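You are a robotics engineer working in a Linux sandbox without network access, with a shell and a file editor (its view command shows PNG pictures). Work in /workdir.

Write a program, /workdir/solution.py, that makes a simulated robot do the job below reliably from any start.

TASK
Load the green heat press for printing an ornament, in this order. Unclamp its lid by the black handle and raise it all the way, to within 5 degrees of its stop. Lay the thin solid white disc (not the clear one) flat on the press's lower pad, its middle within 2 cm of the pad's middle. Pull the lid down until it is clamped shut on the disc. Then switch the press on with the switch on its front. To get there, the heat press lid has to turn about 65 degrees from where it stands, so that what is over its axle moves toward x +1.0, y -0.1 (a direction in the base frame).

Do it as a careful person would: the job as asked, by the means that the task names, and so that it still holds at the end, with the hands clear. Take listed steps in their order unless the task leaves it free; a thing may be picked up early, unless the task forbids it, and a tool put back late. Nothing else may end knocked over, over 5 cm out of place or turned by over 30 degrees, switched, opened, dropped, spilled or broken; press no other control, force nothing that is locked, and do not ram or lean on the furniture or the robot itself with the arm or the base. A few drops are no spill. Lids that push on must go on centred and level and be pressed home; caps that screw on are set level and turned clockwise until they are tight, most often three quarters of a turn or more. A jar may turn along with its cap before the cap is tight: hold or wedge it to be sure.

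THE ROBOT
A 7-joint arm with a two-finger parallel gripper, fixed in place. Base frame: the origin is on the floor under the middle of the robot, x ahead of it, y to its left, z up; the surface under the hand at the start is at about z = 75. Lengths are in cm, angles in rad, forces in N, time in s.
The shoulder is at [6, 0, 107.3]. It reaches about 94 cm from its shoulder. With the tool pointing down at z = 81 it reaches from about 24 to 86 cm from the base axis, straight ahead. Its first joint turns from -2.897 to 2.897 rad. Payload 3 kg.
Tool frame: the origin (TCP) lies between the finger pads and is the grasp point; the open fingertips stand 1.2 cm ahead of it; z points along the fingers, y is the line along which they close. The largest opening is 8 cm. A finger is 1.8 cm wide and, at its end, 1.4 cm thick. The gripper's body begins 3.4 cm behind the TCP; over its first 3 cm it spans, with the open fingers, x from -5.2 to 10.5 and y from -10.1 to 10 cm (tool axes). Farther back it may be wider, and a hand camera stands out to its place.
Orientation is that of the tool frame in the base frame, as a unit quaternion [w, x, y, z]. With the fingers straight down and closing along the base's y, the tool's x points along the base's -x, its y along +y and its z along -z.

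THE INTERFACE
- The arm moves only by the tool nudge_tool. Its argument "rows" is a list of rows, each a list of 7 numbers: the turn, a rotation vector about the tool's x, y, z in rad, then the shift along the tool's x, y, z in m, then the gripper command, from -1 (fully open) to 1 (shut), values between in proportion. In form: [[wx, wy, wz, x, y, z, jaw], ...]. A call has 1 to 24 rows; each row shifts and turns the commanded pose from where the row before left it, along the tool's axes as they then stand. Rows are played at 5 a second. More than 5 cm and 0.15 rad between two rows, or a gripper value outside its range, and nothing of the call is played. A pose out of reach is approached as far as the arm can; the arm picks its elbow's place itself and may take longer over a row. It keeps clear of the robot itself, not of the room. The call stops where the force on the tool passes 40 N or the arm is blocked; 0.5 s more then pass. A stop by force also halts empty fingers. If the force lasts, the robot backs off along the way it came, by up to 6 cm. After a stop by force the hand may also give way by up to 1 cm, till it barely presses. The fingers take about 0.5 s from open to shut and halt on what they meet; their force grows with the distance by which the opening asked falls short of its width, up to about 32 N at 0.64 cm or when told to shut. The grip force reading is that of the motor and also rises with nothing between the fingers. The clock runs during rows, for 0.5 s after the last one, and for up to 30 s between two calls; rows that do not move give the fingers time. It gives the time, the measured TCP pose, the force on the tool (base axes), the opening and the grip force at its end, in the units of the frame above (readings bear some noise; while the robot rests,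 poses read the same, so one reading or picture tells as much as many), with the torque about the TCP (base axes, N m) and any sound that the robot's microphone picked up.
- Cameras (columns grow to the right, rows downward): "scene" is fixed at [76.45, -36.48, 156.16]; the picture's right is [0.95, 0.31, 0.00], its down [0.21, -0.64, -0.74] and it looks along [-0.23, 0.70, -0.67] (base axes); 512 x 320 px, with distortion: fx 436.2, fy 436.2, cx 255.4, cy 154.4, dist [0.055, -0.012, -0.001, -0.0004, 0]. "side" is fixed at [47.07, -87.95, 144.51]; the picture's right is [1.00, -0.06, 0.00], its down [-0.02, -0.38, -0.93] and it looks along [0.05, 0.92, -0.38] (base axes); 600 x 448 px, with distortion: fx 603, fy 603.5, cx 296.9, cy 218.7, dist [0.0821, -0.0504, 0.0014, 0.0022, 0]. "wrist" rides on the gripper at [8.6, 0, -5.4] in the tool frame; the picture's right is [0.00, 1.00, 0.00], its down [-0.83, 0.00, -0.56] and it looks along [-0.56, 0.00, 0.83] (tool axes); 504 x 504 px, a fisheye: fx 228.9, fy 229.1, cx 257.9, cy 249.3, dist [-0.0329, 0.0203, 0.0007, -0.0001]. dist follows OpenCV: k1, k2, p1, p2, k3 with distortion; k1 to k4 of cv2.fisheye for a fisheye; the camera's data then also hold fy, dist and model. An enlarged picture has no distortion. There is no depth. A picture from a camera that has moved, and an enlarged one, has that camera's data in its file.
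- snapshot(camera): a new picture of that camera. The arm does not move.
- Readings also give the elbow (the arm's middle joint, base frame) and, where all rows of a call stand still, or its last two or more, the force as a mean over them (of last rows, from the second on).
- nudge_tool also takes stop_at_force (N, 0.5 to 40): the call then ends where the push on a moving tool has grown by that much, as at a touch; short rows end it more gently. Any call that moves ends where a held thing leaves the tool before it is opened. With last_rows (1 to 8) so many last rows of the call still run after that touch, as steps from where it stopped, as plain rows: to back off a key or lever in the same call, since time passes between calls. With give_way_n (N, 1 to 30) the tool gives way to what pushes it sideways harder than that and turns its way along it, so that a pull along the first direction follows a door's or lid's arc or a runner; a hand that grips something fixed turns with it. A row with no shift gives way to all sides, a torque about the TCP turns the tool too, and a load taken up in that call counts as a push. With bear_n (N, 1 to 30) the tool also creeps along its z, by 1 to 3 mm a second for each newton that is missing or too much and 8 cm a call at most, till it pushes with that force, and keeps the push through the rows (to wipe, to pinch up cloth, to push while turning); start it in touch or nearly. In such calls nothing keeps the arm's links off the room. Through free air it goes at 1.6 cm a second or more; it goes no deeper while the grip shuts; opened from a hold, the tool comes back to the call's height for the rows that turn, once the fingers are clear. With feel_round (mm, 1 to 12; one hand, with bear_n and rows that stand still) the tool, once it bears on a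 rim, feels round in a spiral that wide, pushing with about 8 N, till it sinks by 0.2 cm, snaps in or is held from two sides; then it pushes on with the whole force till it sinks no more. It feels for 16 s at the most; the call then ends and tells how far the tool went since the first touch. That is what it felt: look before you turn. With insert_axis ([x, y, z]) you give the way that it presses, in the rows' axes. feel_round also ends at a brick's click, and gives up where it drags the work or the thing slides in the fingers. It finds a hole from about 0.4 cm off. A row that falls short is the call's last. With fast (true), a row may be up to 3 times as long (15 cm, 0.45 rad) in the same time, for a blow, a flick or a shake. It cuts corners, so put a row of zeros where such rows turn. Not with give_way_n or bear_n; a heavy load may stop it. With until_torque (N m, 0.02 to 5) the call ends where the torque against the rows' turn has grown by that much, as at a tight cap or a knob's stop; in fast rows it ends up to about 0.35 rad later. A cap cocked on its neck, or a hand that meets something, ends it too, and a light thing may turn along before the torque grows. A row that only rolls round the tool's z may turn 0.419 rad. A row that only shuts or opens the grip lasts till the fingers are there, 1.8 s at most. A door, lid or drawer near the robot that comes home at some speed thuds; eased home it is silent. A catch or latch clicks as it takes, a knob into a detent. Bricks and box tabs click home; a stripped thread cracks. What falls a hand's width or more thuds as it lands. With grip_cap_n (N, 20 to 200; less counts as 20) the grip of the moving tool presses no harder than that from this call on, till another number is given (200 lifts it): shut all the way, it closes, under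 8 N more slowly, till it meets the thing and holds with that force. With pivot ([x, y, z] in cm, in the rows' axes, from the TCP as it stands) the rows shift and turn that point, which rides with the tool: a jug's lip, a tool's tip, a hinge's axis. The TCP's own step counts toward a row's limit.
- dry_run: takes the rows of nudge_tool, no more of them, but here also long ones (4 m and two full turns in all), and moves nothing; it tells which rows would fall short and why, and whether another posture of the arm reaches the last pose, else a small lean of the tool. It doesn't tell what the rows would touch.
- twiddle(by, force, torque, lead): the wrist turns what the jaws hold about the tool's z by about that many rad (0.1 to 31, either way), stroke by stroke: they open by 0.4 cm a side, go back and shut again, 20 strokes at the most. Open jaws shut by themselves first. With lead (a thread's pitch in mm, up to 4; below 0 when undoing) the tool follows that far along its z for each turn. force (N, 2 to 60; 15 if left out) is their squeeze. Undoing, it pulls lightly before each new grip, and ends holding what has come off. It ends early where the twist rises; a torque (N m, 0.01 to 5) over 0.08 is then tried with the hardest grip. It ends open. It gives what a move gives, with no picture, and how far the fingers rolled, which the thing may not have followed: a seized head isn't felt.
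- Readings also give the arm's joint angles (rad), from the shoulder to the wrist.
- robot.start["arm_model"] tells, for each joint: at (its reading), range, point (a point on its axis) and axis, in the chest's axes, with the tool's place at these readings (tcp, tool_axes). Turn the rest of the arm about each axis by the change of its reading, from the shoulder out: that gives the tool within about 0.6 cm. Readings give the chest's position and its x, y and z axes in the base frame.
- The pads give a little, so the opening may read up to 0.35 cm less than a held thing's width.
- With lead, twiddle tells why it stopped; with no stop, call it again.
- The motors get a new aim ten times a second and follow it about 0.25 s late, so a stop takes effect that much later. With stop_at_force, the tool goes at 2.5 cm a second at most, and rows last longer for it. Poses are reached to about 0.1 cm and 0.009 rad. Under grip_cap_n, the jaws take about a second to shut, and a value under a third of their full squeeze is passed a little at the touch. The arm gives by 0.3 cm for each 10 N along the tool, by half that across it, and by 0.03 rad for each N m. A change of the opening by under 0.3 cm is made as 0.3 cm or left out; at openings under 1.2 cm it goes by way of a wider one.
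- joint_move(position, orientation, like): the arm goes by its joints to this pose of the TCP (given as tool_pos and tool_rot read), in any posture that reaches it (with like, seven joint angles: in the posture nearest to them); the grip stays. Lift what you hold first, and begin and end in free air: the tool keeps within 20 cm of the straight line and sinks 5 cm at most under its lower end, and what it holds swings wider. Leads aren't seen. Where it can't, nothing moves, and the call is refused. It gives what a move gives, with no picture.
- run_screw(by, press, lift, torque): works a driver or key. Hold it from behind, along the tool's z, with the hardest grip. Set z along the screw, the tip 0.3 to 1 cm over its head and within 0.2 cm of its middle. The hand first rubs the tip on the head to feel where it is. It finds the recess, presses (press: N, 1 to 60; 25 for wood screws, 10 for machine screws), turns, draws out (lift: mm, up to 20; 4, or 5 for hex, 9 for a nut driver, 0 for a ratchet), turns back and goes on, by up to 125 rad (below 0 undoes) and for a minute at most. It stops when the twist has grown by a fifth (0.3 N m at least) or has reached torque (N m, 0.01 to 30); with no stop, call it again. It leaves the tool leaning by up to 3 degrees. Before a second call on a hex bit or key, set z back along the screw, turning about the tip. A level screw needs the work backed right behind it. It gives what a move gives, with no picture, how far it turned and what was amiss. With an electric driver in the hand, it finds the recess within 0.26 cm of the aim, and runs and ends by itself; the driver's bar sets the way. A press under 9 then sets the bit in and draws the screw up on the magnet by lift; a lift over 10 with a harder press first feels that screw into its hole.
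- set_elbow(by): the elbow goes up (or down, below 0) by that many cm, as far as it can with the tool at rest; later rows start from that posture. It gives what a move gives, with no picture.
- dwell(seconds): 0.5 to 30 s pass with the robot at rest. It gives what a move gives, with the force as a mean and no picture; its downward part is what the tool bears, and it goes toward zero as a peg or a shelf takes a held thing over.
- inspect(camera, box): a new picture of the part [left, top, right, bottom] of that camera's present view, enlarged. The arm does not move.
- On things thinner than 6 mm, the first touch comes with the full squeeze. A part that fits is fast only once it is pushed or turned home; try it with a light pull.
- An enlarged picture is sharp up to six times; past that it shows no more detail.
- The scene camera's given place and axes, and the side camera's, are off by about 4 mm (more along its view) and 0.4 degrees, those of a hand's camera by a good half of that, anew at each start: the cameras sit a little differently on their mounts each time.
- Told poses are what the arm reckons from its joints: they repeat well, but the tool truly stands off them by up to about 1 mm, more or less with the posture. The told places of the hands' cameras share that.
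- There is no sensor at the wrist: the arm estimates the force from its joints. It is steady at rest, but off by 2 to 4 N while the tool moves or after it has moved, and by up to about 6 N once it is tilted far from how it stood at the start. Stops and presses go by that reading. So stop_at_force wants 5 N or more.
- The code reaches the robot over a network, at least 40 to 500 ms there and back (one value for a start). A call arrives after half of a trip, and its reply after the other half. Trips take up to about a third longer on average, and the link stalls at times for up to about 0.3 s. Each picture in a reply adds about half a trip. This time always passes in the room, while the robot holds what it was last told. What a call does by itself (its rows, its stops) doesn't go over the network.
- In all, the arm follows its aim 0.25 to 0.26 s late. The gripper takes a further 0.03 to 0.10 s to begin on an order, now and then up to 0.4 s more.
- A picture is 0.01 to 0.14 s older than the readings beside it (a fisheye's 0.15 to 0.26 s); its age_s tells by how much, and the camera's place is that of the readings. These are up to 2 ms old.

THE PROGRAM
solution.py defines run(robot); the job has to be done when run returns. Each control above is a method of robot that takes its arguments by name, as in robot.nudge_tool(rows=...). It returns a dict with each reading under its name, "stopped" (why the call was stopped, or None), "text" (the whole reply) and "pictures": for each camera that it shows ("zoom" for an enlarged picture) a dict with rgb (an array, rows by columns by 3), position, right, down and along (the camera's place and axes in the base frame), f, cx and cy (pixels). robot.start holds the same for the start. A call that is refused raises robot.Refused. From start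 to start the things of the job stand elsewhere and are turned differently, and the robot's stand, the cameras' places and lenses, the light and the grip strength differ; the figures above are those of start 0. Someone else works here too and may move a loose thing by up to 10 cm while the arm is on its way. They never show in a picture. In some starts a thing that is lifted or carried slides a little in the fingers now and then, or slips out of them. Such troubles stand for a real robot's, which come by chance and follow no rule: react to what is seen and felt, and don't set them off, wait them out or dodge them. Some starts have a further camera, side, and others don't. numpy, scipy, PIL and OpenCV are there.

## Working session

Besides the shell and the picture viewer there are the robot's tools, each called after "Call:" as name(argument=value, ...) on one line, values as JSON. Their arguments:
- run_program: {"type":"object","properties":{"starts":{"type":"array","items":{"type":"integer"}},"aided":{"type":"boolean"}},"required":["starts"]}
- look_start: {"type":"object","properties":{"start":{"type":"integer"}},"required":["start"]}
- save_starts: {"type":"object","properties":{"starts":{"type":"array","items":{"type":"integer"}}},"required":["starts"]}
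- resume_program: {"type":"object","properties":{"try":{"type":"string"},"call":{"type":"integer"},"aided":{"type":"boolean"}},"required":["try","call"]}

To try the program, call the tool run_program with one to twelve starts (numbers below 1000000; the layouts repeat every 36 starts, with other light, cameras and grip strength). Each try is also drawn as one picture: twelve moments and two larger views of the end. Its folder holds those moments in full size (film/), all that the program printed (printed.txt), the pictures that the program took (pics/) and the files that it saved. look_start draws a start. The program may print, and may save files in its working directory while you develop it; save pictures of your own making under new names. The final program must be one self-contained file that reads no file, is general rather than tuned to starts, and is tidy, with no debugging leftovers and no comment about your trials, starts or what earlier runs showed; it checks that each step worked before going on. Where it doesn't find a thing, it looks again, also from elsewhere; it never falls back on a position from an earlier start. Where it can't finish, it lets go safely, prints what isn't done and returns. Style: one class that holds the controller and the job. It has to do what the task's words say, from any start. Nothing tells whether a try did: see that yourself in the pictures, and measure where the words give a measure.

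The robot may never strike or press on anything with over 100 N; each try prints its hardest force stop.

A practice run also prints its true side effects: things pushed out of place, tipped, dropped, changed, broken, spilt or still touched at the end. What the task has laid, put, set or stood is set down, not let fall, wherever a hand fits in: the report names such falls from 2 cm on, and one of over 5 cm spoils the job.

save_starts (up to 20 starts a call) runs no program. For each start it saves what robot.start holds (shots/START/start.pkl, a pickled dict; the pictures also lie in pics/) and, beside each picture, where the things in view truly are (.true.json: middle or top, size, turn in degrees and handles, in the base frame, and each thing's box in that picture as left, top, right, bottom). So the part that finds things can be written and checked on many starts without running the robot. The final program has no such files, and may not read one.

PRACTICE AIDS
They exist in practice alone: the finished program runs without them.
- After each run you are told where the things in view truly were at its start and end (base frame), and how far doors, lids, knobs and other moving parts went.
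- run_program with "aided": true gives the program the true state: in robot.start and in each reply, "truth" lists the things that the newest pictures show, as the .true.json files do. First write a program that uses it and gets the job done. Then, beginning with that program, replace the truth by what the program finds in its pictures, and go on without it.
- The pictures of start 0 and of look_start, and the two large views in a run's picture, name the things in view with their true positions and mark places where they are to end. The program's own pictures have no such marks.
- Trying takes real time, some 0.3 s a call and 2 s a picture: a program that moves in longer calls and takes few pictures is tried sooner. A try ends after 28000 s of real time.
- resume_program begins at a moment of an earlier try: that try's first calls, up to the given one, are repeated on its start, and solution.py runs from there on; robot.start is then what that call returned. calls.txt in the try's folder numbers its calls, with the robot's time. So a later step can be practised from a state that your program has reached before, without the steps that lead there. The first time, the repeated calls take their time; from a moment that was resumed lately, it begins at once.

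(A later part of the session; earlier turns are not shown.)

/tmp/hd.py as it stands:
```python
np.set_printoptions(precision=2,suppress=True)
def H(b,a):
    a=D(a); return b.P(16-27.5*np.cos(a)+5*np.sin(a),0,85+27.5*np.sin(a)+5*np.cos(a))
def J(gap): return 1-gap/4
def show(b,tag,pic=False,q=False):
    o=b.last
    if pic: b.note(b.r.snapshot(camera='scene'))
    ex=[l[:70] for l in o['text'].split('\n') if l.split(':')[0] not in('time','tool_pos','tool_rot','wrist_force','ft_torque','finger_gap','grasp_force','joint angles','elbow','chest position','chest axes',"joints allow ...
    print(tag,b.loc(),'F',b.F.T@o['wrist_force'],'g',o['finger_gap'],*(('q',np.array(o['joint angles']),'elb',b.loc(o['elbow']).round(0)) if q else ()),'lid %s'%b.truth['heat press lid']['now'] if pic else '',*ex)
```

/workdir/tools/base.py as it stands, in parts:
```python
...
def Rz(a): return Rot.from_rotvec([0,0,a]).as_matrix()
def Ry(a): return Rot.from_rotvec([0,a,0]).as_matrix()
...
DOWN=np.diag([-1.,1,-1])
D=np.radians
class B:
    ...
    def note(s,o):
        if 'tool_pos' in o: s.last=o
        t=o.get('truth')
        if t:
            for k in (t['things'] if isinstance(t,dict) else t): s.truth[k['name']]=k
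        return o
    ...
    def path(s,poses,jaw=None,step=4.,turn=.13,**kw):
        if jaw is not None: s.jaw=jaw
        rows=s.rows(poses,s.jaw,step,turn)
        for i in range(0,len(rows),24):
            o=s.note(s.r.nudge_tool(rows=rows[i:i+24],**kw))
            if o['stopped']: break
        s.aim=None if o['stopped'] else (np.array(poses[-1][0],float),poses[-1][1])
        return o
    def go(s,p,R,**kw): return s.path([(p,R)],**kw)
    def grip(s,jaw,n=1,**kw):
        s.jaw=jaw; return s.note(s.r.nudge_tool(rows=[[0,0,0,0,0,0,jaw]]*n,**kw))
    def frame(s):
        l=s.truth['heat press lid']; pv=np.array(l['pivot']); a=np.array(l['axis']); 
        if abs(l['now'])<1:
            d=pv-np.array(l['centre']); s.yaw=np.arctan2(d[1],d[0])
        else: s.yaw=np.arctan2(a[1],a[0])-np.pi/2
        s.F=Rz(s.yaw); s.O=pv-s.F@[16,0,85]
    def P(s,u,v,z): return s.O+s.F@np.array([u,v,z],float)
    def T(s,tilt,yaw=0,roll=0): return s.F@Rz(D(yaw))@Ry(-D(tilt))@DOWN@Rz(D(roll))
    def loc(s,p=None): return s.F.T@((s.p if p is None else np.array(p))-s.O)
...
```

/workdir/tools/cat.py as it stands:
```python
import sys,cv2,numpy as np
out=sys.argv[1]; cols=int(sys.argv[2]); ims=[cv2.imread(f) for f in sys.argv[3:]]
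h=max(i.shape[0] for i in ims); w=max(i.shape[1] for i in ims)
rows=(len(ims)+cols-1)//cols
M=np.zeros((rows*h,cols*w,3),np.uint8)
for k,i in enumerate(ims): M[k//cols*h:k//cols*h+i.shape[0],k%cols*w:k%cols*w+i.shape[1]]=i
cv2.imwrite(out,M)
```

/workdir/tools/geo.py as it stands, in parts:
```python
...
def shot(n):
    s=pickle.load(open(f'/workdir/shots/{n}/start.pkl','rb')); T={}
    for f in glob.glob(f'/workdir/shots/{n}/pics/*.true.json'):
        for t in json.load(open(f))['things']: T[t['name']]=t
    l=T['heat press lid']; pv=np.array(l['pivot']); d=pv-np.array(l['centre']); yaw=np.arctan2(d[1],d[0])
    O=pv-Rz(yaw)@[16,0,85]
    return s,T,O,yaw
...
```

Call:
run_program(starts=[14,12], aided=true)

```text
start 14: the program ran to its end; ended at 78 s after 64 calls; force stops 8, the hardest at 83 N; side effects: print blank was dropped, not set down; picture: runs/006_start14/film.png
truly, at the start (base frame, cm): heat press lid middle [80.5, 33.7, 84.0], turned to -0.0 degrees (shut 0.0, open 65.0); white print blank middle [59.8, 26.9, 75.1], turned 14.0 degrees; heat press switch middle [70.7, 28.3, 77.1], slid to 0.0 (shut 0.0, open 1.4); engraver switch middle [78.3, -1.3, 95.0], slid to 0.0 (shut 0.0, open 1.4); start key middle [83.0, 4.0, 98.7], slid to -0.0 (shut 0.0, open 0.2)
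truly, at the end (base frame, cm): heat press lid middle [81.2, 33.8, 84.0], turned to -0.0 degrees (shut 0.0, open 65.0); white print blank middle [65.6, 31.3, 75.1], turned 13.0 degrees; heat press switch middle [71.5, 28.5, 77.1], slid to 0.01 (shut 0.0, open 1.4); heat press middle [86.6, 34.4, 81.2], turned -84.0 degrees; clear acrylic blank middle [69.5, -6.5, 75.1], turned -90.0 degrees; engraver drawer middle [86.5, 4.0, 78.1], slid to 0.0 (shut 0.0, open 15.5); engraver switch middle [78.3, -1.3, 95.0], slid to 0.0 (shut 0.0, open 1.4); start key middle [83.0, 4.0, 98.7], slid to -0.0 (shut 0.0, open 0.2); laser engraver middle [89.0, 4.0, 86.8], turned -90.0 degrees; turntable switch middle [67.8, -19.3, 76.7], slid to 0.0 (shut 0.0, open 1.4)
truly, parts that move: heat press lid turns from 0 (shut) to 65 (open) degrees: -0 at the start, -0 to -0 on the way, -0 at the end; heat press switch slides from 0 (shut) to 14 (open) mm: 0 at the start, 0 to 8.7 on the way, 0.1 at the end; engraver switch slides from 0 (shut) to 14 (open) mm: 0 at the start, 0 to 0 on the way, 0 at the end; start key slides from 0 (shut) to 2 (open) mm: -0 at the start, -0 to -0 on the way, -0 at the end; engraver drawer slides from 0 (shut) to 155 (open) mm: 0 at the start, 0 to 0 on the way, 0 at the end; turntable plate turns from 0 (shut) to 360 (open) degrees: 0 at the start, 0 to 0 on the way, 0 at the end; turntable switch slides from 0 (shut) to 14 (open) mm: 0 at the start, 0 to 0 on the way, 0 at the end
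6 ] g 2.71 lid -0.0
back [  0.81   0.04 117.8 ] F [1.26 2.27 0.6 ] g 6.01 q [ 0.23  0.5   0.24  1.44 -0.91  0.43 -0.6 ] elb [-55. -21. 131.] lid -0.0
low [-20.62  -4.46  75.1 ] [-20.66  -4.41  76.75] F [0.62 1.04 0.4 ] g 8.0 q [ 0.32  0.65  0.13  2.03 -0.27  0.41  0.55] elb [-52. -19. 127.] 
touch [-20.57  -4.42  76.31] F [0.24 0.38 1.  ] g 8.0  stopped in row 12: the force on the tool changed by as much as was ask
grip [-20.57  -4.42  76.3 ] F [0.44 0.35 0.5 ] g 7.41 
over [-15.62  -0.92  85.21] F [-2.48  1.18  1.  ] g 7.41 q [ 0.39  0.56  0.09  1.94 -0.3   0.43  0.63] elb [-54. -18. 130.]  stopped in row 8: the force on the tool passed its limit at 83 N (the 
down [-14.61  -0.77  85.55] F [0.14 0.39 2.7 ] g 7.41  stopped in row 3: the force on the tool changed by as much as was aske
out [-14.09  -0.74  85.64] F [ 1.05  0.39 -0.2 ] g 8.0 lid -0.0 stopped in row 2: the force on the tool passed its limit at 40 N (the 
[-14.37  -0.73  75.1 ]
grip [  8.87  -0.03 112.  ] F [ 0.61  1.84 -0.5 ] g 2.69 q [ 0.32  0.85  0.14  1.02 -0.75  0.45 -0.77] elb [-49. -18. 122.] 
a9 [-10.34   0.06  94.18] F [1.04 1.19 0.7 ] g 2.69 q [ 0.7   0.53 -0.3   1.81 -1.95  0.18  0.71] elb [-57. -15. 131.] 
a6 [-10.57   0.07  93.98] F [ 4.46  1.21 19.4 ] g 2.35 
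a4 [-10.67   0.05  93.83] F [ 5.89  2.26 35.5 ] g 2.07 
a2 [-10.75   0.05  93.79] F [0.7  0.83 0.9 ] g 1.97  stopped in row 2: the force on the tool passed its limit at 49 N (the 
a1 [-10.8    0.02  93.8 ] F [-0.79 -1.62  3.9 ] g 2.04  stopped in row 6: the force on the tool passed its limit at 47 N (the 
a0 [-10.85  -0.01  93.82] F [0.58 1.55 0.2 ] g 1.99 lid -0.0 stopped in row 6: the force on the tool passed its limit at 47 N (the 
a-1 [-11.01  -0.01  93.63] F [-2.24 -1.16  5.5 ] g 1.87  stopped in row 6: the force on the tool passed its limit at 45 N (the 
back [-19.56   0.04  95.87] F [ 0.62  1.04 -0.7 ] g 6.03 lid -0.0
sw pre [-17.88  -6.29  78.5 ] F [ 0.95 -0.51  0.9 ] g 8.0 q [ 0.61  0.65 -0.25  2.   -1.41  0.19  1.98] elb [-54. -15. 128.] 
sw in [-12.1   -6.26  77.74] F [0.94 1.2  0.9 ] g 8.0 
v-7 [-12.1   -6.94  77.81] F [0.86 0.51 0.7 ] g 8.0 
0.0
v-7.4 [-12.13  -7.31  77.8 ] F [0.91 0.9  0.7 ] g 8.0 
0.0
v-7.8 [-12.15  -7.72  77.81] F [1.23 0.16 0.  ] g 8.0 
0.02
v-8.2 [-12.12  -8.03  77.8 ] F [-0.2   2.74  0.4 ] g 8.0 
0.24
v-8.5 [-12.12  -8.43  77.81] F [-0.84  2.41 -0.9 ] g 8.0 
0.61
v-8.8 [-12.16  -8.7   77.8 ] F [ 0.24  2.19 -0.4 ] g 8.0 
0.87
end [-19.89  -7.39  80.  ] F [1.44 1.15 1.5 ] g 8.0  heard: click

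start 12: the program ran to its end; ended at 91 s after 66 calls; force stops 8, the hardest at 77 N; side effects: print blank was dropped, not set down; picture: runs/006_start12/film.png
truly, at the start (base frame, cm): heat press lid middle [74.9, 38.2, 84.0], turned to -0.0 degrees (shut 0.0, open 65.0); white print blank middle [52.7, -10.5, 75.1], turned 131.0 degrees; heat press switch middle [64.5, 34.4, 77.1], slid to 0.0 (shut 0.0, open 1.4); engraver switch middle [73.4, -1.3, 95.0], slid to 0.0 (shut 0.0, open 1.4); start key middle [78.0, 4.0, 98.7], slid to -0.0 (shut 0.0, open 0.2); laser engraver middle [84.0, 4.0, 86.8], turned -90.0 degrees; turntable switch middle [62.8, -19.3, 76.7], slid to 0.0 (shut 0.0, open 1.4); turntable plate middle [71.0, -20.0, 79.2], turned to 0.0 degrees (shut 0.0, open 360.0); clear acrylic blank middle [64.5, -6.5, 75.1], turned -90.0 degrees
truly, at the end (base frame, cm): heat press lid middle [75.5, 38.2, 84.0], turned to -0.0 degrees (shut 0.0, open 65.0); white print blank middle [60.0, 38.4, 75.1], turned 130.0 degrees; heat press switch middle [65.1, 34.1, 77.1], slid to 0.27 (shut 0.0, open 1.4); heat press middle [80.9, 38.0, 81.2], turned -92.0 degrees; engraver drawer middle [81.5, 4.0, 78.1], slid to 0.0 (shut 0.0, open 15.5); clear acrylic blank middle [64.5, -6.5, 75.1], turned -90.0 degrees; engraver switch middle [73.4, -1.3, 95.0], slid to 0.0 (shut 0.0, open 1.4); start key middle [78.0, 4.0, 98.7], slid to -0.0 (shut 0.0, open 0.2); laser engraver middle [84.0, 4.0, 86.8], turned -90.0 degrees
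truly, parts that move: heat press lid turns from 0 (shut) to 65 (open) degrees: -0 at the start, -0 to -0 on the way, -0 at the end; heat press switch slides from 0 (shut) to 14 (open) mm: 0 at the start, 0 to 10.1 on the way, 2.7 at the end; engraver switch slides from 0 (shut) to 14 (open) mm: 0 at the start, 0 to 0 on the way, 0 at the end; start key slides from 0 (shut) to 2 (open) mm: -0 at the start, -0 to -0 on the way, -0 at the end; turntable switch slides from 0 (shut) to 14 (open) mm: 0 at the start, 0 to 0 on the way, 0 at the end; turntable plate turns from 0 (shut) to 360 (open) degrees: 0 at the start, 0 to 0 on the way, 0 at the end; engraver drawer slides from 0 (shut) to 155 (open) mm: 0 at the start, 0 to 0 on the way, 0 at the end; kitchen scale tare button slides from 0 (shut) to 2 (open) mm: -0 at the start, -0 to -0 on the way, -0 at the end
 -0.0
back [  0.72  -0.01 117.85] F [0.45 1.42 2.6 ] g 6.0 q [ 0.06  0.48  0.64  1.49 -1.26  0.75 -0.24] elb [-47. -34. 132.] lid -0.0
low [-19.7  -49.53  75.1 ] [-19.68 -49.67  76.75] F [0.83 1.73 0.6 ] g 8.0 q [-0.46  0.45  0.17  2.46 -0.34  0.17  0.06] elb [-47. -48. 132.] 
touch [-19.66 -49.61  76.34] F [ 0.16  1.01 -0.3 ] g 8.0  stopped in row 12: the force on the tool changed by as much as was ask
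grip [-19.66 -49.61  76.34] F [ 0.16  1.11 -0.4 ] g 7.44 
over [-15.53  -0.55  85.46] F [-2.09 -0.18  1.9 ] g 7.44 q [ 0.48  0.55  0.15  1.94 -0.47  0.51  1.05] elb [-47. -28. 130.]  stopped in row 3: the force on the tool passed its limit at 77 N (the 
down [-14.59  -0.45  85.61] F [0.6  0.02 1.3 ] g 7.44  stopped in row 8: the force on the tool changed by as much as was aske
out [-13.93  -0.38  85.8 ] F [ 0.52 -0.48  4.  ] g 8.0 lid -0.0 stopped in row 2: the force on the tool passed its limit at 40 N (the 
[-14.31  -0.38  75.1 ]
grip [  8.96  -0.01 111.98] F [-0.08 -0.4   2.  ] g 2.7 q [ 0.4   0.71  0.13  1.2  -1.    0.58 -0.38] elb [-43. -29. 126.] 
a9 [-10.39   0.18  94.21] F [-0.18  2.09  3.  ] g 2.68 q [ 0.65  0.46 -0.02  1.92 -1.66  0.53  0.56] elb [-50. -27. 132.] 
a6 [-10.49   0.16  94.04] F [ 3.19  0.42 25.  ] g 2.3 
a4 [-10.62   0.18  93.98] F [ 6.49  0.45 39.3 ] g 2.04 
a2 [-10.67   0.19  93.93] F [-8.83 -4.45 10.5 ] g 1.94  stopped in row 2: the force on the tool passed its limit at 46 N (the 
a1 [-10.68   0.22  93.97] F [-0.37 -0.81  5.1 ] g 2.04  stopped in row 6: the force on the tool passed its limit at 45 N (the 
a0 [-10.72   0.27  93.94] F [-0.98 -3.04  6.5 ] g 1.99 lid -0.0 stopped in row 6: the force on the tool passed its limit at 46 N (the 
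a-1 [-10.83   0.4   93.91] F [1.99 0.28 4.9 ] g 1.99  stopped in row 6: the force on the tool passed its limit at 46 N (the 
back [-19.46  -0.    95.93] F [-0.12  0.5   0.4 ] g 6.05 lid -0.0
sw pre [-17.8   -6.38  78.6 ] F [0.47 0.72 0.7 ] g 7.94 q [ 0.79  0.61 -0.19  2.07 -1.2   0.4   2.07] elb [-49. -24. 129.] 
sw in [-12.19  -6.26  77.75] F [-0.22  0.49  1.  ] g 7.94 
v-7 [-12.15  -6.91  77.83] F [0.08 0.6  1.2 ] g 7.94 
0.0
v-7.4 [-12.19  -7.32  77.81] F [-1.23  0.75  2.1 ] g 7.94 
0.0
v-7.8 [-12.23  -7.66  77.76] F [-0.09  2.2   1.1 ] g 7.98 
0.03
v-8.2 [-12.22  -8.16  77.75] F [-1.03  0.76  1.1 ] g 7.94 
0.51
v-8.5 [-12.21  -8.4   77.77] F [-1.26  1.55  1.2 ] g 7.96 
0.73
v-8.8 [-12.19  -8.68  77.75] F [-0.84  0.97  1.1 ] g 7.96 
1.01
end [-19.92  -7.51  80.07] F [ 0.73 -0.77 -0.6 ] g 7.94
```

```bash
cd /workdir; head -14 runs/006_start14/printed.txt | cut -c1-220;  head -14 runs/006_start12/printed.txt | cut -c1-220
```

```text
at [-11.45   0.02  89.94] F [ 1.75  0.31 -0.2 ] g 6.0 q [ 0.48  0.56 -0.03  1.84 -2.1   0.31  0.77] elb [-55. -17. 130.] 
grip [-11.46   0.04  90.02] F [0.41 0.96 0.5 ] g 2.69 
a1 [-11.45   0.06  90.2 ] F [-1.52  0.77 -5.9 ] g 2.83 
a2 [-11.47   0.05  90.31] F [ -1.35   0.55 -13.8 ] g 2.97 
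a3 [-11.51   0.05  90.43] F [ -5.61  -0.68 -20.2 ] g 3.12 
a4 [-11.42   0.04  90.61] F [ -6.48   0.52 -24.7 ] g 3.19 
a5 [-11.22   0.05  91.08] F [ -4.77  -0.37 -25.1 ] g 3.19 
a6 [-11.13   0.07  91.58] F [ -5.73   0.04 -24.2 ] g 3.19 
a9 [-10.69   0.09  92.99] F [ -5.84   1.76 -24.9 ] g 3.19 
a60 [  6.58   0.05 111.28] F [2.1  0.77 0.5 ] g 2.71 q [ 0.26  0.76  0.22  1.18 -0.93  0.43 -0.64] elb [-50. -19. 125.] 
a64 [  8.45  -0.01 111.89] F [0.44 1.26 0.2 ] g 2.71 
a65 [  8.88   0.08 111.93] F [0.93 1.1  2.  ] g 2.71 lid -0.0
a66 [  9.41   0.05 112.06] F [-0.6   0.97  0.6 ] g 2.71 lid -0.0
back [  0.81   0.04 117.8 ] F [1.26 2.27 0.6 ] g 6.01 q [ 0.23  0.5   0.24  1.44 -0.91  0.43 -0.6 ] elb [-55. -21. 131.] lid -0.0
at [-11.62   0.02  89.93] F [-0.72  2.97  1.9 ] g 6.0 q [ 0.2   0.57  0.51  1.94 -1.89  0.74  0.61] elb [-45. -31. 130.] 
grip [-11.57  -0.02  89.96] F [-0.09  2.4   1.4 ] g 2.7 
a1 [-11.52   0.01  90.33] F [-1.23  0.75 -1.6 ] g 2.77 
a2 [-11.46   0.02  90.4 ] F [ -2.46   1.61 -12.7 ] g 2.96 
a3 [-11.47   0.01  90.49] F [ -3.19   2.28 -21.2 ] g 3.1 
a4 [-11.37  -0.01  90.81] F [ -2.5   2.5 -24.5] g 3.14 
a5 [-11.25  -0.    91.22] F [ -2.28   2.11 -24.3 ] g 3.14 
a6 [-11.1   -0.03  91.75] F [ -4.31   0.23 -25.3 ] g 3.16 
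a9 [-10.62  -0.03  93.07] F [ -4.07   1.74 -25.2 ] g 3.14 
a60 [  6.47   0.07 111.2 ] F [-0.14  1.1   1.9 ] g 2.7 q [ 0.13  0.69  0.55  1.31 -1.34  0.7  -0.23] elb [-42. -32. 127.] 
a64 [  8.32   0.04 111.82] F [0.64 1.43 1.3 ] g 2.7 
a65 [  8.88   0.07 111.92] F [0.83 1.93 1.4 ] g 2.7 lid -0.0
a66 [  9.28   0.03 112.04] F [0.14 1.61 2.1 ] g 2.7 lid -0.0
back [  0.72  -0.01 117.85] F [0.45 1.42 2.6 ] g 6.0 q [ 0.06  0.48  0.64  1.49 -1.26  0.75 -0.24] elb [-47. -34. 132.] lid -0.0
```

```bash
cd /workdir; ls runs/006_start14/film; head -16 runs/006_start14/calls.txt; python3 tools/cat.py view/a.png 2 $(ls runs/006_start14/film/* | sed -n '2,5p')
```

```text
00_0s.png
01_11s.png
02_17s.png
03_20s.png
04_29s.png
05_34s.png
06_41s.png
07_46s.png
08_57s.png
09_63s.png
10_69s.png
11_78s.png
1 4.0 s nudge_tool
2 5.7 s nudge_tool
3 6.7 s nudge_tool
4 7.4 s nudge_tool
5 8.2 s nudge_tool
6 9.5 s nudge_tool
7 10.2 s nudge_tool
8 11.0 s nudge_tool
9 11.7 s nudge_tool
10 12.9 s nudge_tool
11 16.8 s nudge_tool
12 18.2 s nudge_tool
13 18.9 s nudge_tool
14 19.0 s snapshot
15 19.8 s nudge_tool
16 19.8 s snapshot
```

View /workdir/view/a.png

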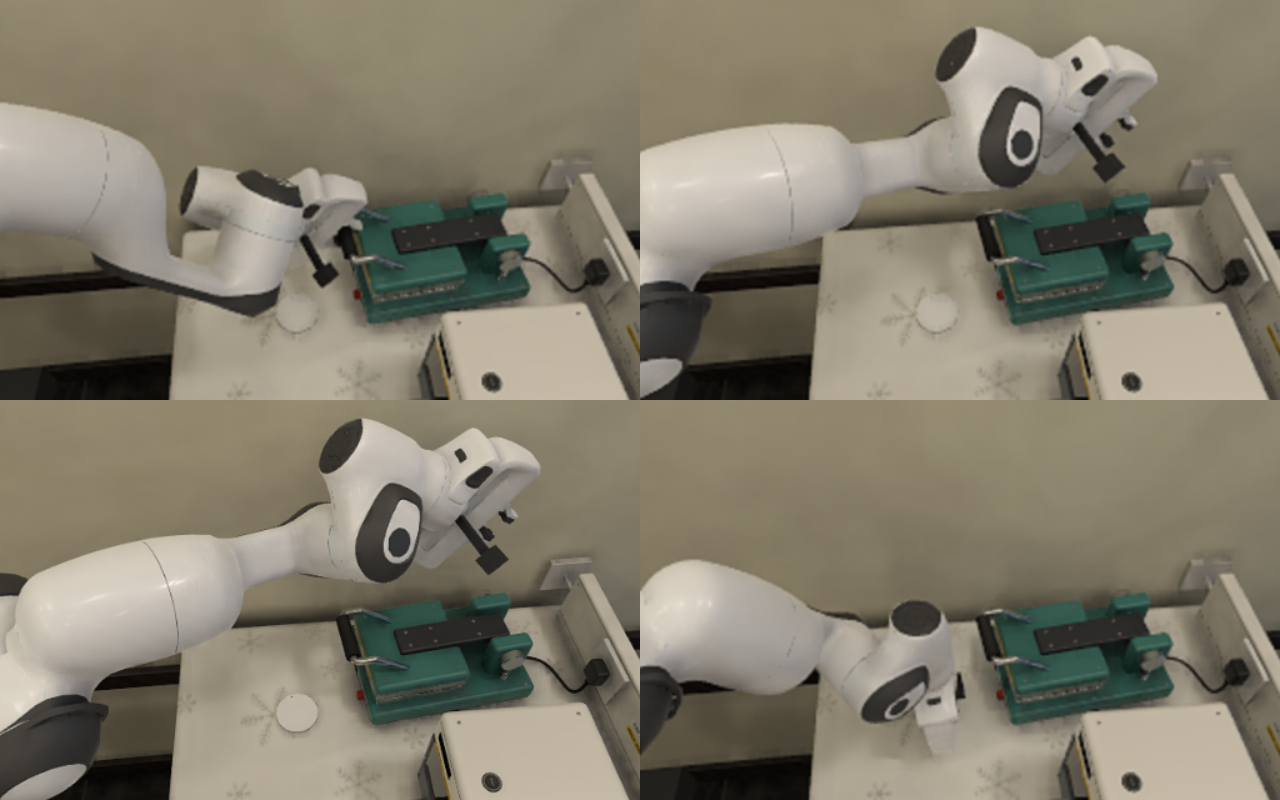

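```bash
cd /workdir; cat > /tmp/e4.py <<'E'
def run(robot):
    b=B(robot); b.frame()
    R=b.T(54,0,-90); z=R[:,2]
    b.path([(b.P(-27,-8,108),b.T(20,0,-60)),(H(b,0)-z*10,R)],jaw=J(6))
    b.go(H(b,0),R,step=2)
    b.hold=True
    b.grip(1); show(b,'grip')
    for a in (1,1.5,2,2.5,3,4,5,6):
        b.go(H(b,a),R,step=.5); show(b,f'a{a}',pic=True); t=b.truth
        print('    ',b.F.T@b.last['ft_torque'],b.loc(t['heat press lid']['centre']),b.loc(t['heat press lid']['pivot']),t.get('heat press',{}).get('tilt'))
    print(t.get('heat press'))
    b.go(H(b,0),R,step=.5); b.grip(J(6))
E
cat tools/base.py /tmp/hd.py /tmp/e4.py > solution.py
```

```text
(no output)
```

Call:
run_program(starts=[14,1], aided=true)

```text
start 14: the program ran to its end; ended at 17 s after 21 calls; force stops 0; side effects: none; picture: runs/007_start14/film.png
truly, at the start (base frame, cm): heat press lid middle [80.5, 33.7, 84.0], turned to -0.0 degrees (shut 0.0, open 65.0); white print blank middle [59.8, 26.9, 75.1], turned 14.0 degrees; heat press switch middle [70.7, 28.3, 77.1], slid to 0.0 (shut 0.0, open 1.4); engraver switch middle [78.3, -1.3, 95.0], slid to 0.0 (shut 0.0, open 1.4); start key middle [83.0, 4.0, 98.7], slid to -0.0 (shut 0.0, open 0.2)
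truly, at the end (base frame, cm): heat press lid middle [80.4, 33.7, 84.0], turned to -0.0 degrees (shut 0.0, open 65.0); white print blank middle [59.8, 26.9, 75.1], turned 14.0 degrees; heat press switch middle [70.7, 28.3, 77.1], slid to 0.0 (shut 0.0, open 1.4); heat press middle [85.8, 34.3, 81.2], turned -84.0 degrees; start key middle [83.0, 4.0, 98.7], slid to -0.0 (shut 0.0, open 0.2); engraver switch middle [78.3, -1.3, 95.0], slid to 0.0 (shut 0.0, open 1.4); laser engraver middle [89.0, 4.0, 86.8], turned -90.0 degrees; engraver drawer middle [86.5, 4.0, 78.1], slid to 0.0 (shut 0.0, open 15.5); heat press cord middle [107.2, 30.6, 76.4]; heat press plug middle [112.3, 26.0, 83.5], turned -90.0 degrees
truly, parts that move: heat press lid turns from 0 (shut) to 65 (open) degrees: -0 at the start, -0 to 7.7 on the way, -0 at the end; heat press switch slides from 0 (shut) to 14 (open) mm: 0 at the start, 0 to 0 on the way, 0 at the end; engraver switch slides from 0 (shut) to 14 (open) mm: 0 at the start, 0 to 0 on the way, 0 at the end; start key slides from 0 (shut) to 2 (open) mm: -0 at the start, -0 to -0 on the way, -0 at the end; engraver drawer slides from 0 (shut) to 155 (open) mm: 0 at the start, 0 to 0 on the way, 0 at the end
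grip [-11.53   0.06  90.02] F [ 0.03  0.3  -0.1 ] g 2.39 
a1 [-11.53   0.06  90.02] F [ -2.27   0.36 -10.6 ] g 2.39 lid -0.0
     [ 0.17 -0.4  -0.12] [ 0.71  0.   84.  ] [16.  0. 85.] 0
a1.5 [-11.53   0.06  90.02] F [ -3.86   0.53 -13.9 ] g 2.39 lid -0.0
     [ 0.13 -0.45 -0.11] [ 0.71  0.   84.  ] [16.  0. 85.] 0
a2 [-11.53   0.06  90.02] F [ -3.41   0.99 -17.  ] g 2.39 lid -0.0
     [-0.01 -0.18 -0.19] [ 0.71  0.   84.  ] [16.  0. 85.] 0
a2.5 [-11.54   0.06  90.03] F [ -4.38   0.39 -22.6 ] g 2.39 lid 0.0
     [ 0.19 -0.33 -0.08] [ 0.71  0.   84.  ] [16.  0. 85.] 0
a3 [-11.51   0.06  90.09] F [ -2.56   0.49 -25.4 ] g 2.39 lid 0.0
     [ 0.03 -0.27  0.  ] [ 0.71  0.   84.1 ] [16.1  -0.01 85.  ] 0
a4 [-11.14   0.06  91.41] F [  0.58   1.55 -29.  ] g 2.39 lid 1.5
     [-0.08 -0.26 -0.37] [ 0.8  -0.01 84.9 ] [16.3  -0.03 85.1 ] 1
a5 [-10.93   0.05  91.93] F [  1.81   1.81 -29.5 ] g 2.38 lid 1.6
     [ 0.03 -0.25 -0.17] [ 1.   -0.03 85.1 ] [16.4  -0.04 85.1 ] 2
a6 [-10.82   0.06  93.79] F [ 1.04  0.29 -0.9 ] g 2.38 lid 7.7
     [-0.11  0.13  0.04] [ 0.71  0.   86.1 ] [16.  0. 85.] 0
{'name': 'heat press', 'centre': [85.8, 34.3, 81.2], 'size': [20.0, 30.0, 12.5], 'yaw': -84.0, 'tilt': 0, 'foot_top_z': [75.0, 87.5]}

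start 1: the program ran to its end; ended at 20 s after 21 calls; force stops 0; side effects: none; picture: runs/007_start1/film.png
truly, at the start (base frame, cm): heat press lid middle [73.6, 32.0, 84.0], turned to -0.0 degrees (shut 0.0, open 65.0); white print blank middle [55.3, 2.6, 75.1], turned 159.0 degrees; heat press switch middle [63.4, 27.7, 77.1], slid to 0.0 (shut 0.0, open 1.4)
truly, at the end (base frame, cm): heat press lid middle [73.6, 32.0, 84.0], turned to -0.0 degrees (shut 0.0, open 65.0); white print blank middle [55.3, 2.6, 75.1], turned 159.0 degrees; heat press switch middle [63.3, 27.7, 77.1], slid to 0.0 (shut 0.0, open 1.4); heat press middle [79.0, 32.0, 81.2], turned -90.0 degrees; start key middle [78.0, 4.0, 98.7], slid to -0.0 (shut 0.0, open 0.2); engraver switch middle [73.4, -1.3, 95.0], slid to 0.0 (shut 0.0, open 1.4); laser engraver middle [84.0, 4.0, 86.8], turned -90.0 degrees; engraver drawer middle [81.5, 4.0, 78.1], slid to 0.0 (shut 0.0, open 15.5); clear acrylic blank middle [64.5, -6.5, 75.1], turned -90.0 degrees; heat press cord middle [101.5, 28.8, 76.3]
truly, parts that move: heat press lid turns from 0 (shut) to 65 (open) degrees: -0 at the start, -0 to 7.1 on the way, -0 at the end; heat press switch slides from 0 (shut) to 14 (open) mm: 0 at the start, 0 to 0 on the way, 0 at the end; start key slides from 0 (shut) to 2 (open) mm: -0 at the start, -0 to -0 on the way, -0 at the end; engraver switch slides from 0 (shut) to 14 (open) mm: 0 at the start, 0 to 0 on the way, 0 at the end; engraver drawer slides from 0 (shut) to 155 (open) mm: 0 at the start, 0 to 0 on the way, 0 at the end
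grip [-11.54   0.02  89.87] F [-2.7  1.6 -7.1] g 2.39 
a1 [-11.54   0.02  89.87] F [ -4.9   1.7 -18.2] g 2.39 lid -0.0
     [-0.3  -0.12 -0.3 ] [ 0.6  0.  84. ] [16.  0. 85.] 0
a1.5 [-11.53   0.02  89.87] F [ -6.4   1.7 -24.4] g 2.39 lid 0.0
     [-0.11 -0.38 -0.24] [ 0.6  0.  84. ] [16.  0. 85.] 0
a2 [-11.5    0.    89.99] F [ -5.    3.4 -25.6] g 2.39 lid 0.0
     [-0.14 -0.14 -0.34] [ 0.6  0.  84.1] [16.  0. 85.] 0
a2.5 [-11.34   0.03  90.29] F [ -4.3   1.5 -29.9] g 2.39 lid 0.0
     [-0.1  -0.21 -0.29] [ 0.7  0.  84.3] [16.1  0.  85. ] 1
a3 [-11.13   0.    90.79] F [ -3.5   2.6 -29.7] g 2.39 lid 0.0
     [-0.12 -0.24 -0.32] [ 0.9  0.  84.6] [16.3  0.  85.1] 2
a4 [-10.89   0.02  91.28] F [ -2.7   2.1 -31.9] g 2.39 lid 0.0
     [-0.22 -0.38 -0.39] [ 1.   0.  84.9] [16.4  0.  85.1] 2
a5 [-10.85   0.01  92.33] F [ -4.4  -1.  -27.2] g 2.39 lid 5.7
     [-0.36 -0.03 -0.36] [ 0.6  0.  85.6] [16.  0. 85.] 0
a6 [-10.96  -0.01  93.42] F [ 0.   0.3 -8.5] g 2.37 lid 7.1
     [-0.28  0.03 -0.32] [ 0.6  0.  85.9] [16.  0. 85.] 0
{'name': 'heat press', 'centre': [79.0, 32.0, 81.2], 'size': [20.0, 30.0, 12.5], 'yaw': -90.0, 'tilt': 0, 'foot_top_z': [75.0, 87.5]}
```

```bash
cd /workdir; cat > /tmp/e4.py <<'E'
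def run(robot):
    b=B(robot); b.frame()
    R=b.T(60,0,-90); z=R[:,2]
    b.path([(b.P(-27,-8,108),b.T(20,0,-60)),(H(b,0)-z*10,R)],jaw=J(6))
    b.go(H(b,0),R,step=2); f0=b.F.T@b.last['wrist_force']
    b.hold=True
    b.grip(1); print('f0',f0,b.last['grasp_force'])
    off=0
    for a in (1,2,2.7,3.4,4,4.6,5.2,6,7):
        off=min(a*.3,1.0)
        b.go(H(b,a)+b.F@[-off,0,0],b.T(60-a,0,-90),step=.5); o=b.last; b.note(robot.snapshot(camera='scene')); t=b.truth
        print(a,b.loc(),'F',b.F.T@o['wrist_force']-f0,'T',(b.F.T@o['ft_torque'])[1].round(2),o['finger_gap'],'lid',t['heat press lid']['now'],b.loc(t['heat press lid']['pivot']),t.get('heat press',{}).get('tilt'),o['stopped'] or '')
        if t['heat press lid']['now']>5.5: break
    b.go(H(b,0),R,step=.5); b.grip(J(6))
E
cat tools/base.py /tmp/hd.py /tmp/e4.py > solution.py
```

```text
(no output)
```

Call:
run_program(starts=[14,1,44,84], aided=true)

```text
start 14: the program ran to its end; ended at 18 s after 21 calls; force stops 0; side effects: none; picture: runs/008_start14/film.png
truly, at the start (base frame, cm): heat press lid middle [80.5, 33.7, 84.0], turned to -0.0 degrees (shut 0.0, open 65.0); white print blank middle [59.8, 26.9, 75.1], turned 14.0 degrees; heat press switch middle [70.7, 28.3, 77.1], slid to 0.0 (shut 0.0, open 1.4); engraver switch middle [78.3, -1.3, 95.0], slid to 0.0 (shut 0.0, open 1.4); start key middle [83.0, 4.0, 98.7], slid to -0.0 (shut 0.0, open 0.2)
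truly, at the end (base frame, cm): heat press lid middle [80.5, 33.8, 84.0], turned to -0.0 degrees (shut 0.0, open 65.0); white print blank middle [59.8, 26.9, 75.1], turned 14.0 degrees; heat press switch middle [70.7, 28.4, 77.1], slid to 0.0 (shut 0.0, open 1.4); heat press middle [85.8, 34.3, 81.2], turned -84.0 degrees; start key middle [83.0, 4.0, 98.7], slid to -0.0 (shut 0.0, open 0.2); engraver switch middle [78.3, -1.3, 95.0], slid to 0.0 (shut 0.0, open 1.4); laser engraver middle [89.0, 4.0, 86.8], turned -90.0 degrees; engraver drawer middle [86.5, 4.0, 78.1], slid to 0.0 (shut 0.0, open 15.5); heat press cord middle [107.3, 30.6, 76.4]; heat press plug middle [112.3, 26.0, 83.5], turned -90.0 degrees
truly, parts that move: heat press lid turns from 0 (shut) to 65 (open) degrees: -0 at the start, -0 to 6.2 on the way, -0 at the end; heat press switch slides from 0 (shut) to 14 (open) mm: 0 at the start, 0 to 0 on the way, 0 at the end; engraver switch slides from 0 (shut) to 14 (open) mm: 0 at the start, 0 to 0 on the way, 0 at the end; start key slides from 0 (shut) to 2 (open) mm: -0 at the start, -0 to -0 on the way, -0 at the end; engraver drawer slides from 0 (shut) to 155 (open) mm: 0 at the start, 0 to 0 on the way, 0 at the end
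f0 [ 0.34  1.27 -0.3 ] 24.9
1 [-11.56   0.04  90.02] F [  7.61   3.27 -10.4 ] T -0.02 2.39 lid -0.0 [16.  0. 85.] 0 
2 [-11.57   0.02  90.03] F [ 11.32   4.07 -17.6 ] T -0.0 2.39 lid -0.0 [16.  0. 85.] 0 
2.7 [-11.86  -0.    90.21] F [  8.29   2.19 -20.2 ] T -0.09 2.39 lid -0.0 [16.  0. 85.] 0 
3.4 [-11.96  -0.03  90.31] F [  9.42   3.27 -24.  ] T -0.07 2.4 lid 0.0 [16.  0. 85.] 0 
4 [-11.97  -0.06  90.85] F [  2.56  -0.49 -28.6 ] T 0.05 2.39 lid 0.5 [16.1  -0.01 85.  ] 0 
4.6 [-11.92  -0.07  92.13] F [  3.83  -0.83 -23.1 ] T -0.14 2.38 lid 3.4 [16.  0. 85.] 0 
5.2 [-11.8   -0.07  92.66] F [  5.33  -0.9  -18.3 ] T -0.23 2.38 lid 4.5 [16.  0. 85.] 0 
6 [-11.58  -0.06  93.49] F [  7.09  -0.49 -11.4 ] T -0.07 2.38 lid 6.2 [16.  0. 85.] 0

start 1: the program ran to its end; ended at 19 s after 21 calls; force stops 0; side effects: none; picture: runs/008_start1/film.png
truly, at the start (base frame, cm): heat press lid middle [73.6, 32.0, 84.0], turned to -0.0 degrees (shut 0.0, open 65.0); white print blank middle [55.3, 2.6, 75.1], turned 159.0 degrees; heat press switch middle [63.4, 27.7, 77.1], slid to 0.0 (shut 0.0, open 1.4)
truly, at the end (base frame, cm): heat press lid middle [73.6, 32.0, 84.0], turned to -0.0 degrees (shut 0.0, open 65.0); white print blank middle [55.3, 2.6, 75.1], turned 159.0 degrees; heat press switch middle [63.3, 27.7, 77.1], slid to 0.0 (shut 0.0, open 1.4); heat press middle [79.0, 32.0, 81.2], turned -90.0 degrees; start key middle [78.0, 4.0, 98.7], slid to -0.0 (shut 0.0, open 0.2); engraver switch middle [73.4, -1.3, 95.0], slid to 0.0 (shut 0.0, open 1.4); laser engraver middle [84.0, 4.0, 86.8], turned -90.0 degrees; engraver drawer middle [81.5, 4.0, 78.1], slid to 0.0 (shut 0.0, open 15.5); clear acrylic blank middle [64.5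, -6.5, 75.1], turned -90.0 degrees; heat press cord middle [101.5, 28.8, 76.3]
truly, parts that move: heat press lid turns from 0 (shut) to 65 (open) degrees: -0 at the start, -0 to 6.7 on the way, -0 at the end; heat press switch slides from 0 (shut) to 14 (open) mm: 0 at the start, 0 to 0 on the way, 0 at the end; start key slides from 0 (shut) to 2 (open) mm: -0 at the start, -0 to -0 on the way, -0 at the end; engraver switch slides from 0 (shut) to 14 (open) mm: 0 at the start, 0 to 0 on the way, 0 at the end; engraver drawer slides from 0 (shut) to 155 (open) mm: 0 at the start, 0 to 0 on the way, 0 at the end
f0 [-1.1  1.1 -1.5] 22.4
1 [-11.56  -0.06  89.92] F [  0.9  -1.8 -17.3] T -0.25 2.39 lid -0.0 [16.  0. 85.] 0 
2 [-11.65  -0.05  89.97] F [  2.7  -0.8 -27.1] T -0.15 2.39 lid 0.0 [16.  0. 85.] 0 
2.7 [-11.76  -0.05  90.35] F [  4.3  -1.  -30.8] T -0.2 2.39 lid 0.6 [16.  0. 85.] 0 
3.4 [-11.94  -0.03  90.68] F [  4.    1.2 -30.2] T -0.14 2.39 lid 1.0 [16.  0. 85.] 0 
4 [-11.88  -0.03  90.99] F [ -0.1  -1.1 -29.8] T -0.1 2.39 lid 1.6 [16.  0. 85.] 0 
4.6 [-11.84  -0.04  92.13] F [  8.1   0.1 -22.8] T -0.2 2.39 lid 4.4 [16.  0. 85.] 0 
5.2 [-11.63  -0.05  92.95] F [  6.7  -2.2 -15.5] T -0.2 2.39 lid 5.5 [16.  0. 85.] 0 
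6 [-11.49  -0.04  93.58] F [  7.1  -1.8 -12.9] T -0.12 2.37 lid 6.7 [16.  0. 85.] 0

start 44: the program ran to its end; ended at 20 s after 23 calls; force stops 0; side effects: none; picture: runs/008_start44/film.png
truly, at the start (base frame, cm): heat press lid middle [66.1, 39.9, 84.0], turned to -0.0 degrees (shut 0.0, open 65.0); white print blank middle [48.1, -5.8, 75.1], turned 54.0 degrees; heat press switch middle [55.6, 36.3, 77.1], slid to 0.0 (shut 0.0, open 1.4); start key middle [73.0, 9.0, 98.7], slid to -0.0 (shut 0.0, open 0.2); engraver switch middle [68.4, 3.7, 95.0], slid to 0.0 (shut 0.0, open 1.4)
truly, at the end (base frame, cm): heat press lid middle [66.1, 39.7, 84.0], turned to -0.0 degrees (shut 0.0, open 65.0); white print blank middle [48.1, -5.8, 75.1], turned 54.0 degrees; heat press switch middle [55.5, 36.1, 77.1], slid to 0.0 (shut 0.0, open 1.4); heat press middle [71.4, 39.4, 81.2], turned -94.0 degrees; start key middle [73.0, 9.0, 98.7], slid to -0.0 (shut 0.0, open 0.2); engraver switch middle [68.4, 3.7, 95.0], slid to 0.0 (shut 0.0, open 1.4); engraver drawer middle [76.5, 9.0, 78.1], slid to 0.0 (shut 0.0, open 15.5); laser engraver middle [79.0, 9.0, 86.8], turned -90.0 degrees; heat press cord middle [94.4, 34.3, 76.9]
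truly, parts that move: heat press lid turns from 0 (shut) to 65 (open) degrees: -0 at the start, -0 to 6.2 on the way, -0 at the end; heat press switch slides from 0 (shut) to 14 (open) mm: 0 at the start, 0 to 0 on the way, 0 at the end; start key slides from 0 (shut) to 2 (open) mm: -0 at the start, -0 to -0 on the way, -0 at the end; engraver switch slides from 0 (shut) to 14 (open) mm: 0 at the start, 0 to 0 on the way, 0 at the end; engraver drawer slides from 0 (shut) to 155 (open) mm: 0 at the start, 0 to 0 on the way, 0 at the end
f0 [-0.68  3.86  0.8 ] 26.9
1 [-11.53  -0.    90.  ] F [  5.97   2.03 -13.  ] T -0.08 2.39 lid -0.0 [16. -0. 85.] 0 
2 [-11.54  -0.    90.02] F [ 10.16   3.73 -20.9 ] T -0.02 2.39 lid -0.0 [16. -0. 85.] 0 
2.7 [-11.63  -0.13  90.04] F [ 12.55   4.   -28.8 ] T -0.06 2.39 lid 0.0 [15.91 -0.11 85.  ] 0 
3.4 [-11.73  -0.27  90.19] F [ 12.9    1.82 -30.9 ] T 0.18 2.39 lid 0.1 [15.91 -0.11 85.  ] 0 
4 [-11.69  -0.24  90.5 ] F [  9.13  -0.05 -31.  ] T -0.02 2.39 lid 0.8 [15.91 -0.11 85.  ] 0 
4.6 [-11.76  -0.28  91.39] F [ 10.01  -1.19 -28.  ] T 0.24 2.39 lid 2.4 [15.91 -0.11 85.  ] 0 
5.2 [-11.68  -0.28  91.83] F [ 10.85  -0.33 -25.6 ] T 0.12 2.39 lid 3.2 [15.91 -0.11 85.  ] 0 
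6 [-11.51  -0.3   92.51] F [ 13.49  -0.84 -20.3 ] T 0.2 2.39 lid 4.9 [15.91 -0.11 85.  ] 0 
7 [-11.35  -0.27  93.27] F [ 11.48  -2.09 -14.6 ] T 0.1 2.39 lid 6.2 [15.91 -0.11 85.  ] 0

start 84: the program ran to its end; ended at 31 s after 23 calls; force stops 0; side effects: none; picture: runs/008_start84/film.png
truly, at the start (base frame, cm): heat press lid middle [74.9, 38.2, 84.0], turned to -0.0 degrees (shut 0.0, open 65.0); white print blank middle [52.7, -10.5, 75.1], turned 131.0 degrees; heat press switch middle [64.5, 34.4, 77.1], slid to 0.0 (shut 0.0, open 1.4)
truly, at the end (base frame, cm): heat press lid middle [74.9, 38.2, 84.0], turned to -0.0 degrees (shut 0.0, open 65.0); white print blank middle [52.7, -10.5, 75.1], turned 131.0 degrees; heat press switch middle [64.5, 34.3, 77.1], slid to 0.0 (shut 0.0, open 1.4); heat press middle [80.3, 38.0, 81.2], turned -92.0 degrees; start key middle [78.0, 4.0, 98.7], slid to -0.0 (shut 0.0, open 0.2); laser engraver middle [84.0, 4.0, 86.8], turned -90.0 degrees; engraver drawer middle [81.5, 4.0, 78.1], slid to 0.0 (shut 0.0, open 15.5); engraver switch middle [73.4, -1.3, 95.0], slid to 0.0 (shut 0.0, open 1.4); heat press cord middle [101.7, 31.2, 76.7]
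truly, parts that move: heat press lid turns from 0 (shut) to 65 (open) degrees: -0 at the start, -0 to 4.2 on the way, -0 at the end; heat press switch slides from 0 (shut) to 14 (open) mm: 0 at the start, 0 to 0 on the way, 0 at the end; start key slides from 0 (shut) to 2 (open) mm: -0 at the start, -0 to -0 on the way, -0 at the end; engraver switch slides from 0 (shut) to 14 (open) mm: 0 at the start, 0 to 0 on the way, 0 at the end; engraver drawer slides from 0 (shut) to 155 (open) mm: 0 at the start, 0 to 0 on the way, 0 at the end
f0 [-1.61  2.84 -1.5 ] 39.9
1 [-11.56  -0.    90.  ] F [  6.11   2.54 -11.5 ] T -0.79 2.4 lid -0.0 [16. -0. 85.] 0 
2 [-11.59  -0.    90.02] F [ 11.02   4.93 -20.7 ] T -0.56 2.4 lid -0.0 [16. -0. 85.] 0 
2.7 [-11.67  -0.07  90.04] F [ 11.69   5.66 -25.7 ] T -0.68 2.4 lid -0.0 [16. -0. 85.] 0 
3.4 [-11.83  -0.14  90.17] F [ 14.23   2.16 -30.8 ] T -0.49 2.38 lid 0.0 [16. -0. 85.] 0 
4 [-11.82  -0.17  90.36] F [  6.97   0.87 -30.7 ] T -0.64 2.36 lid 0.4 [16. -0. 85.] 0 
4.6 [-11.81  -0.15  90.64] F [  7.07   0.98 -29.8 ] T -0.44 2.36 lid 0.9 [16. -0. 85.] 0 
5.2 [-11.73  -0.18  90.93] F [  4.28   0.57 -29.8 ] T -0.6 2.36 lid 1.5 [16. -0. 85.] 0 
6 [-11.64  -0.18  91.4 ] F [  6.96   1.17 -29.1 ] T -0.54 2.36 lid 2.5 [16. -0. 85.] 0 
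7 [-11.45  -0.17  92.21] F [  7.38   0.69 -21.9 ] T -0.61 2.36 lid 4.2 [16. -0. 85.] 0
```

```bash
cd /workdir; cat > tools/ik.py <<'E'
from geo import *
M=shot(0)[0]['arm_model']; AT=np.array(M['at']); RG=np.array(M['range']); PT=np.array(M['point'])+[0,0,107.3]; AX=np.array(M['axis']); AX/=np.linalg.norm(AX,axis=1)[:,None]
TCP=np.array(M['tcp'])+[0,0,107.3]; TR=Rot.from_matrix(np.array(M['tool_axes']).T).as_matrix()
def fk(q):
    R=np.eye(3);t=np.zeros(3);P=[];A=[]
    for i in range(7):
        p=R@PT[i]+t;a=R@AX[i];P.append(p);A.append(a)
        Q=Rot.from_rotvec(a*(q[i]-AT[i])).as_matrix(); R=Q@R; t=Q@(t-p)+p
    return R@TCP+t,R@TR,np.array(P),np.array(A)
def ik(p,R,q,q3=0):
    q=np.array(q,float)
    for it in range(150):
        x,X,P,A=fk(q); e=np.r_[(p-x)/30,Rot.from_matrix(R@X.T).as_rotvec(),q3-q[2]]
        J=np.vstack([np.cross(A,x-P).T/30,A.T,np.eye(7)[2]])
        d=np.linalg.solve(J.T@J+1e-4*np.eye(7),J.T@e); q+=d*min(1,.2/abs(d).max())
        if abs(e).max()<1e-4: break
    return q,abs(e).max()
E
cat > /tmp/k.py <<'E'
from ik import *
np.set_printoptions(precision=2,suppress=True)
for name,pos,(tilt,yaw,roll) in (('B',[-12.2,-7,77.8],(33,-19,-3.4)),('B10',[-11.6,-7,77.8],(34,-10,-3)),('A',[-12.1,0,78],(35,28,9)),('C',[-11,-1,78],(36,6,3))):
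  for n in (8,35,14,30,16,26):
    s,T,O,y=shot(n); p=O+Rz(y)@pos; az=np.arctan2(p[1],p[0]-6)
    out=[]
    for q3 in (0,-.4,.4):
        q=[az,.5,0,2.1,0,.3,0]
        for f in (0,.25,.5,.75,1): q,e=ik(p,Rz(y+D(yaw*f))@Ry(-D(tilt*f))@DOWN@Rz(D(roll*f)),q,q3*f)
        out.append(q[4:])
    print(name,n,*out,round(e,3))
E
export PYTHONPATH=$PYTHONPATH:tools; python3 /tmp/k.py
```

```text
B 8 [-1.3   0.52  2.19] [-1.04  0.34  2.07] [-1.48  0.71  2.24] 0.0
B 35 [-1.44  0.48  2.28] [-1.26  0.3   2.22] [-1.58  0.66  2.29] 0.0
B 14 [-1.37  0.31  1.8 ] [-0.97  0.1   1.6 ] [-1.6   0.52  1.83] 0.0
B 30 [-1.25  0.43  1.88] [-0.85  0.23  1.68] [-1.5   0.63  1.94] 0.0
B 16 [-1.15  0.54  1.98] [-0.77  0.35  1.78] [-1.41  0.74  2.05] 0.0
B 26 [-1.58  0.4   2.24] [-1.43  0.22  2.22] [-1.69  0.58  2.22] 0.0
B10 8 [-1.47  0.45  2.2 ] [-1.27  0.26  2.13] [-1.62  0.64  2.21] 0.0
B10 35 [-1.64  0.42  2.3 ] [-1.52  0.24  2.3 ] [-1.73  0.59  2.27] 0.0
B10 14 [-1.52  0.21  1.78] [-1.15 -0.    1.63] [-1.71  0.42  1.77] 0.0
B10 30 [-1.4   0.33  1.86] [-1.02  0.13  1.69] [-1.61  0.54  1.88] 0.0
B10 16 [-1.29  0.45  1.96] [-0.94  0.25  1.79] [-1.53  0.65  2.  ] 0.0
B10 26 [-1.78  0.34  2.27] [-1.72  0.15  2.35] [-1.85  0.52  2.2 ] 0.0
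A 8 [-2.02  0.13  2.35] [-2.39 -0.08  2.95] [-2.01  0.32  2.14] 0.0
A 35 [-2.31  0.12  2.6 ] [-3.34 -0.02  3.98] [-2.18  0.3   2.28] 0.0
A 14 [ 1.66 -0.01 -1.49] [ 1.79  0.21 -1.39] [-1.7   0.06  1.37] 0.0
A 30 [-1.58 -0.04  1.68] [ 1.69  0.09 -1.11] [-1.75  0.18  1.61] 0.0
A 16 [-1.57  0.08  1.85] [ 1.46 -0.01 -0.7 ] [-1.75  0.3   1.8 ] 0.0
A 26 [-2.69  0.04  2.87] [-0.32 -0.47  0.7 ] [-2.3   0.2   2.25] 0.0
C 8 [-1.63  0.36  2.22] [-1.44  0.16  2.21] [-1.76  0.56  2.18] 0.0
C 35 [-1.81  0.33  2.36] [-1.75  0.14  2.44] [-1.88  0.52  2.27] 0.0
C 14 [-1.63  0.09  1.81] [ 1.52 -0.02 -0.86] [-1.79  0.3   1.73] 0.0
C 30 [-1.49  0.21  1.84] [-1.07 -0.    1.66] [-1.71  0.43  1.83] 0.0
C 16 [-1.39  0.34  1.92] [-0.99  0.13  1.75] [-1.63  0.55  1.94] 0.0
C 26 [-1.98  0.25  2.37] [-2.05  0.06  2.61] [-2.    0.43  2.22] 0.0
```

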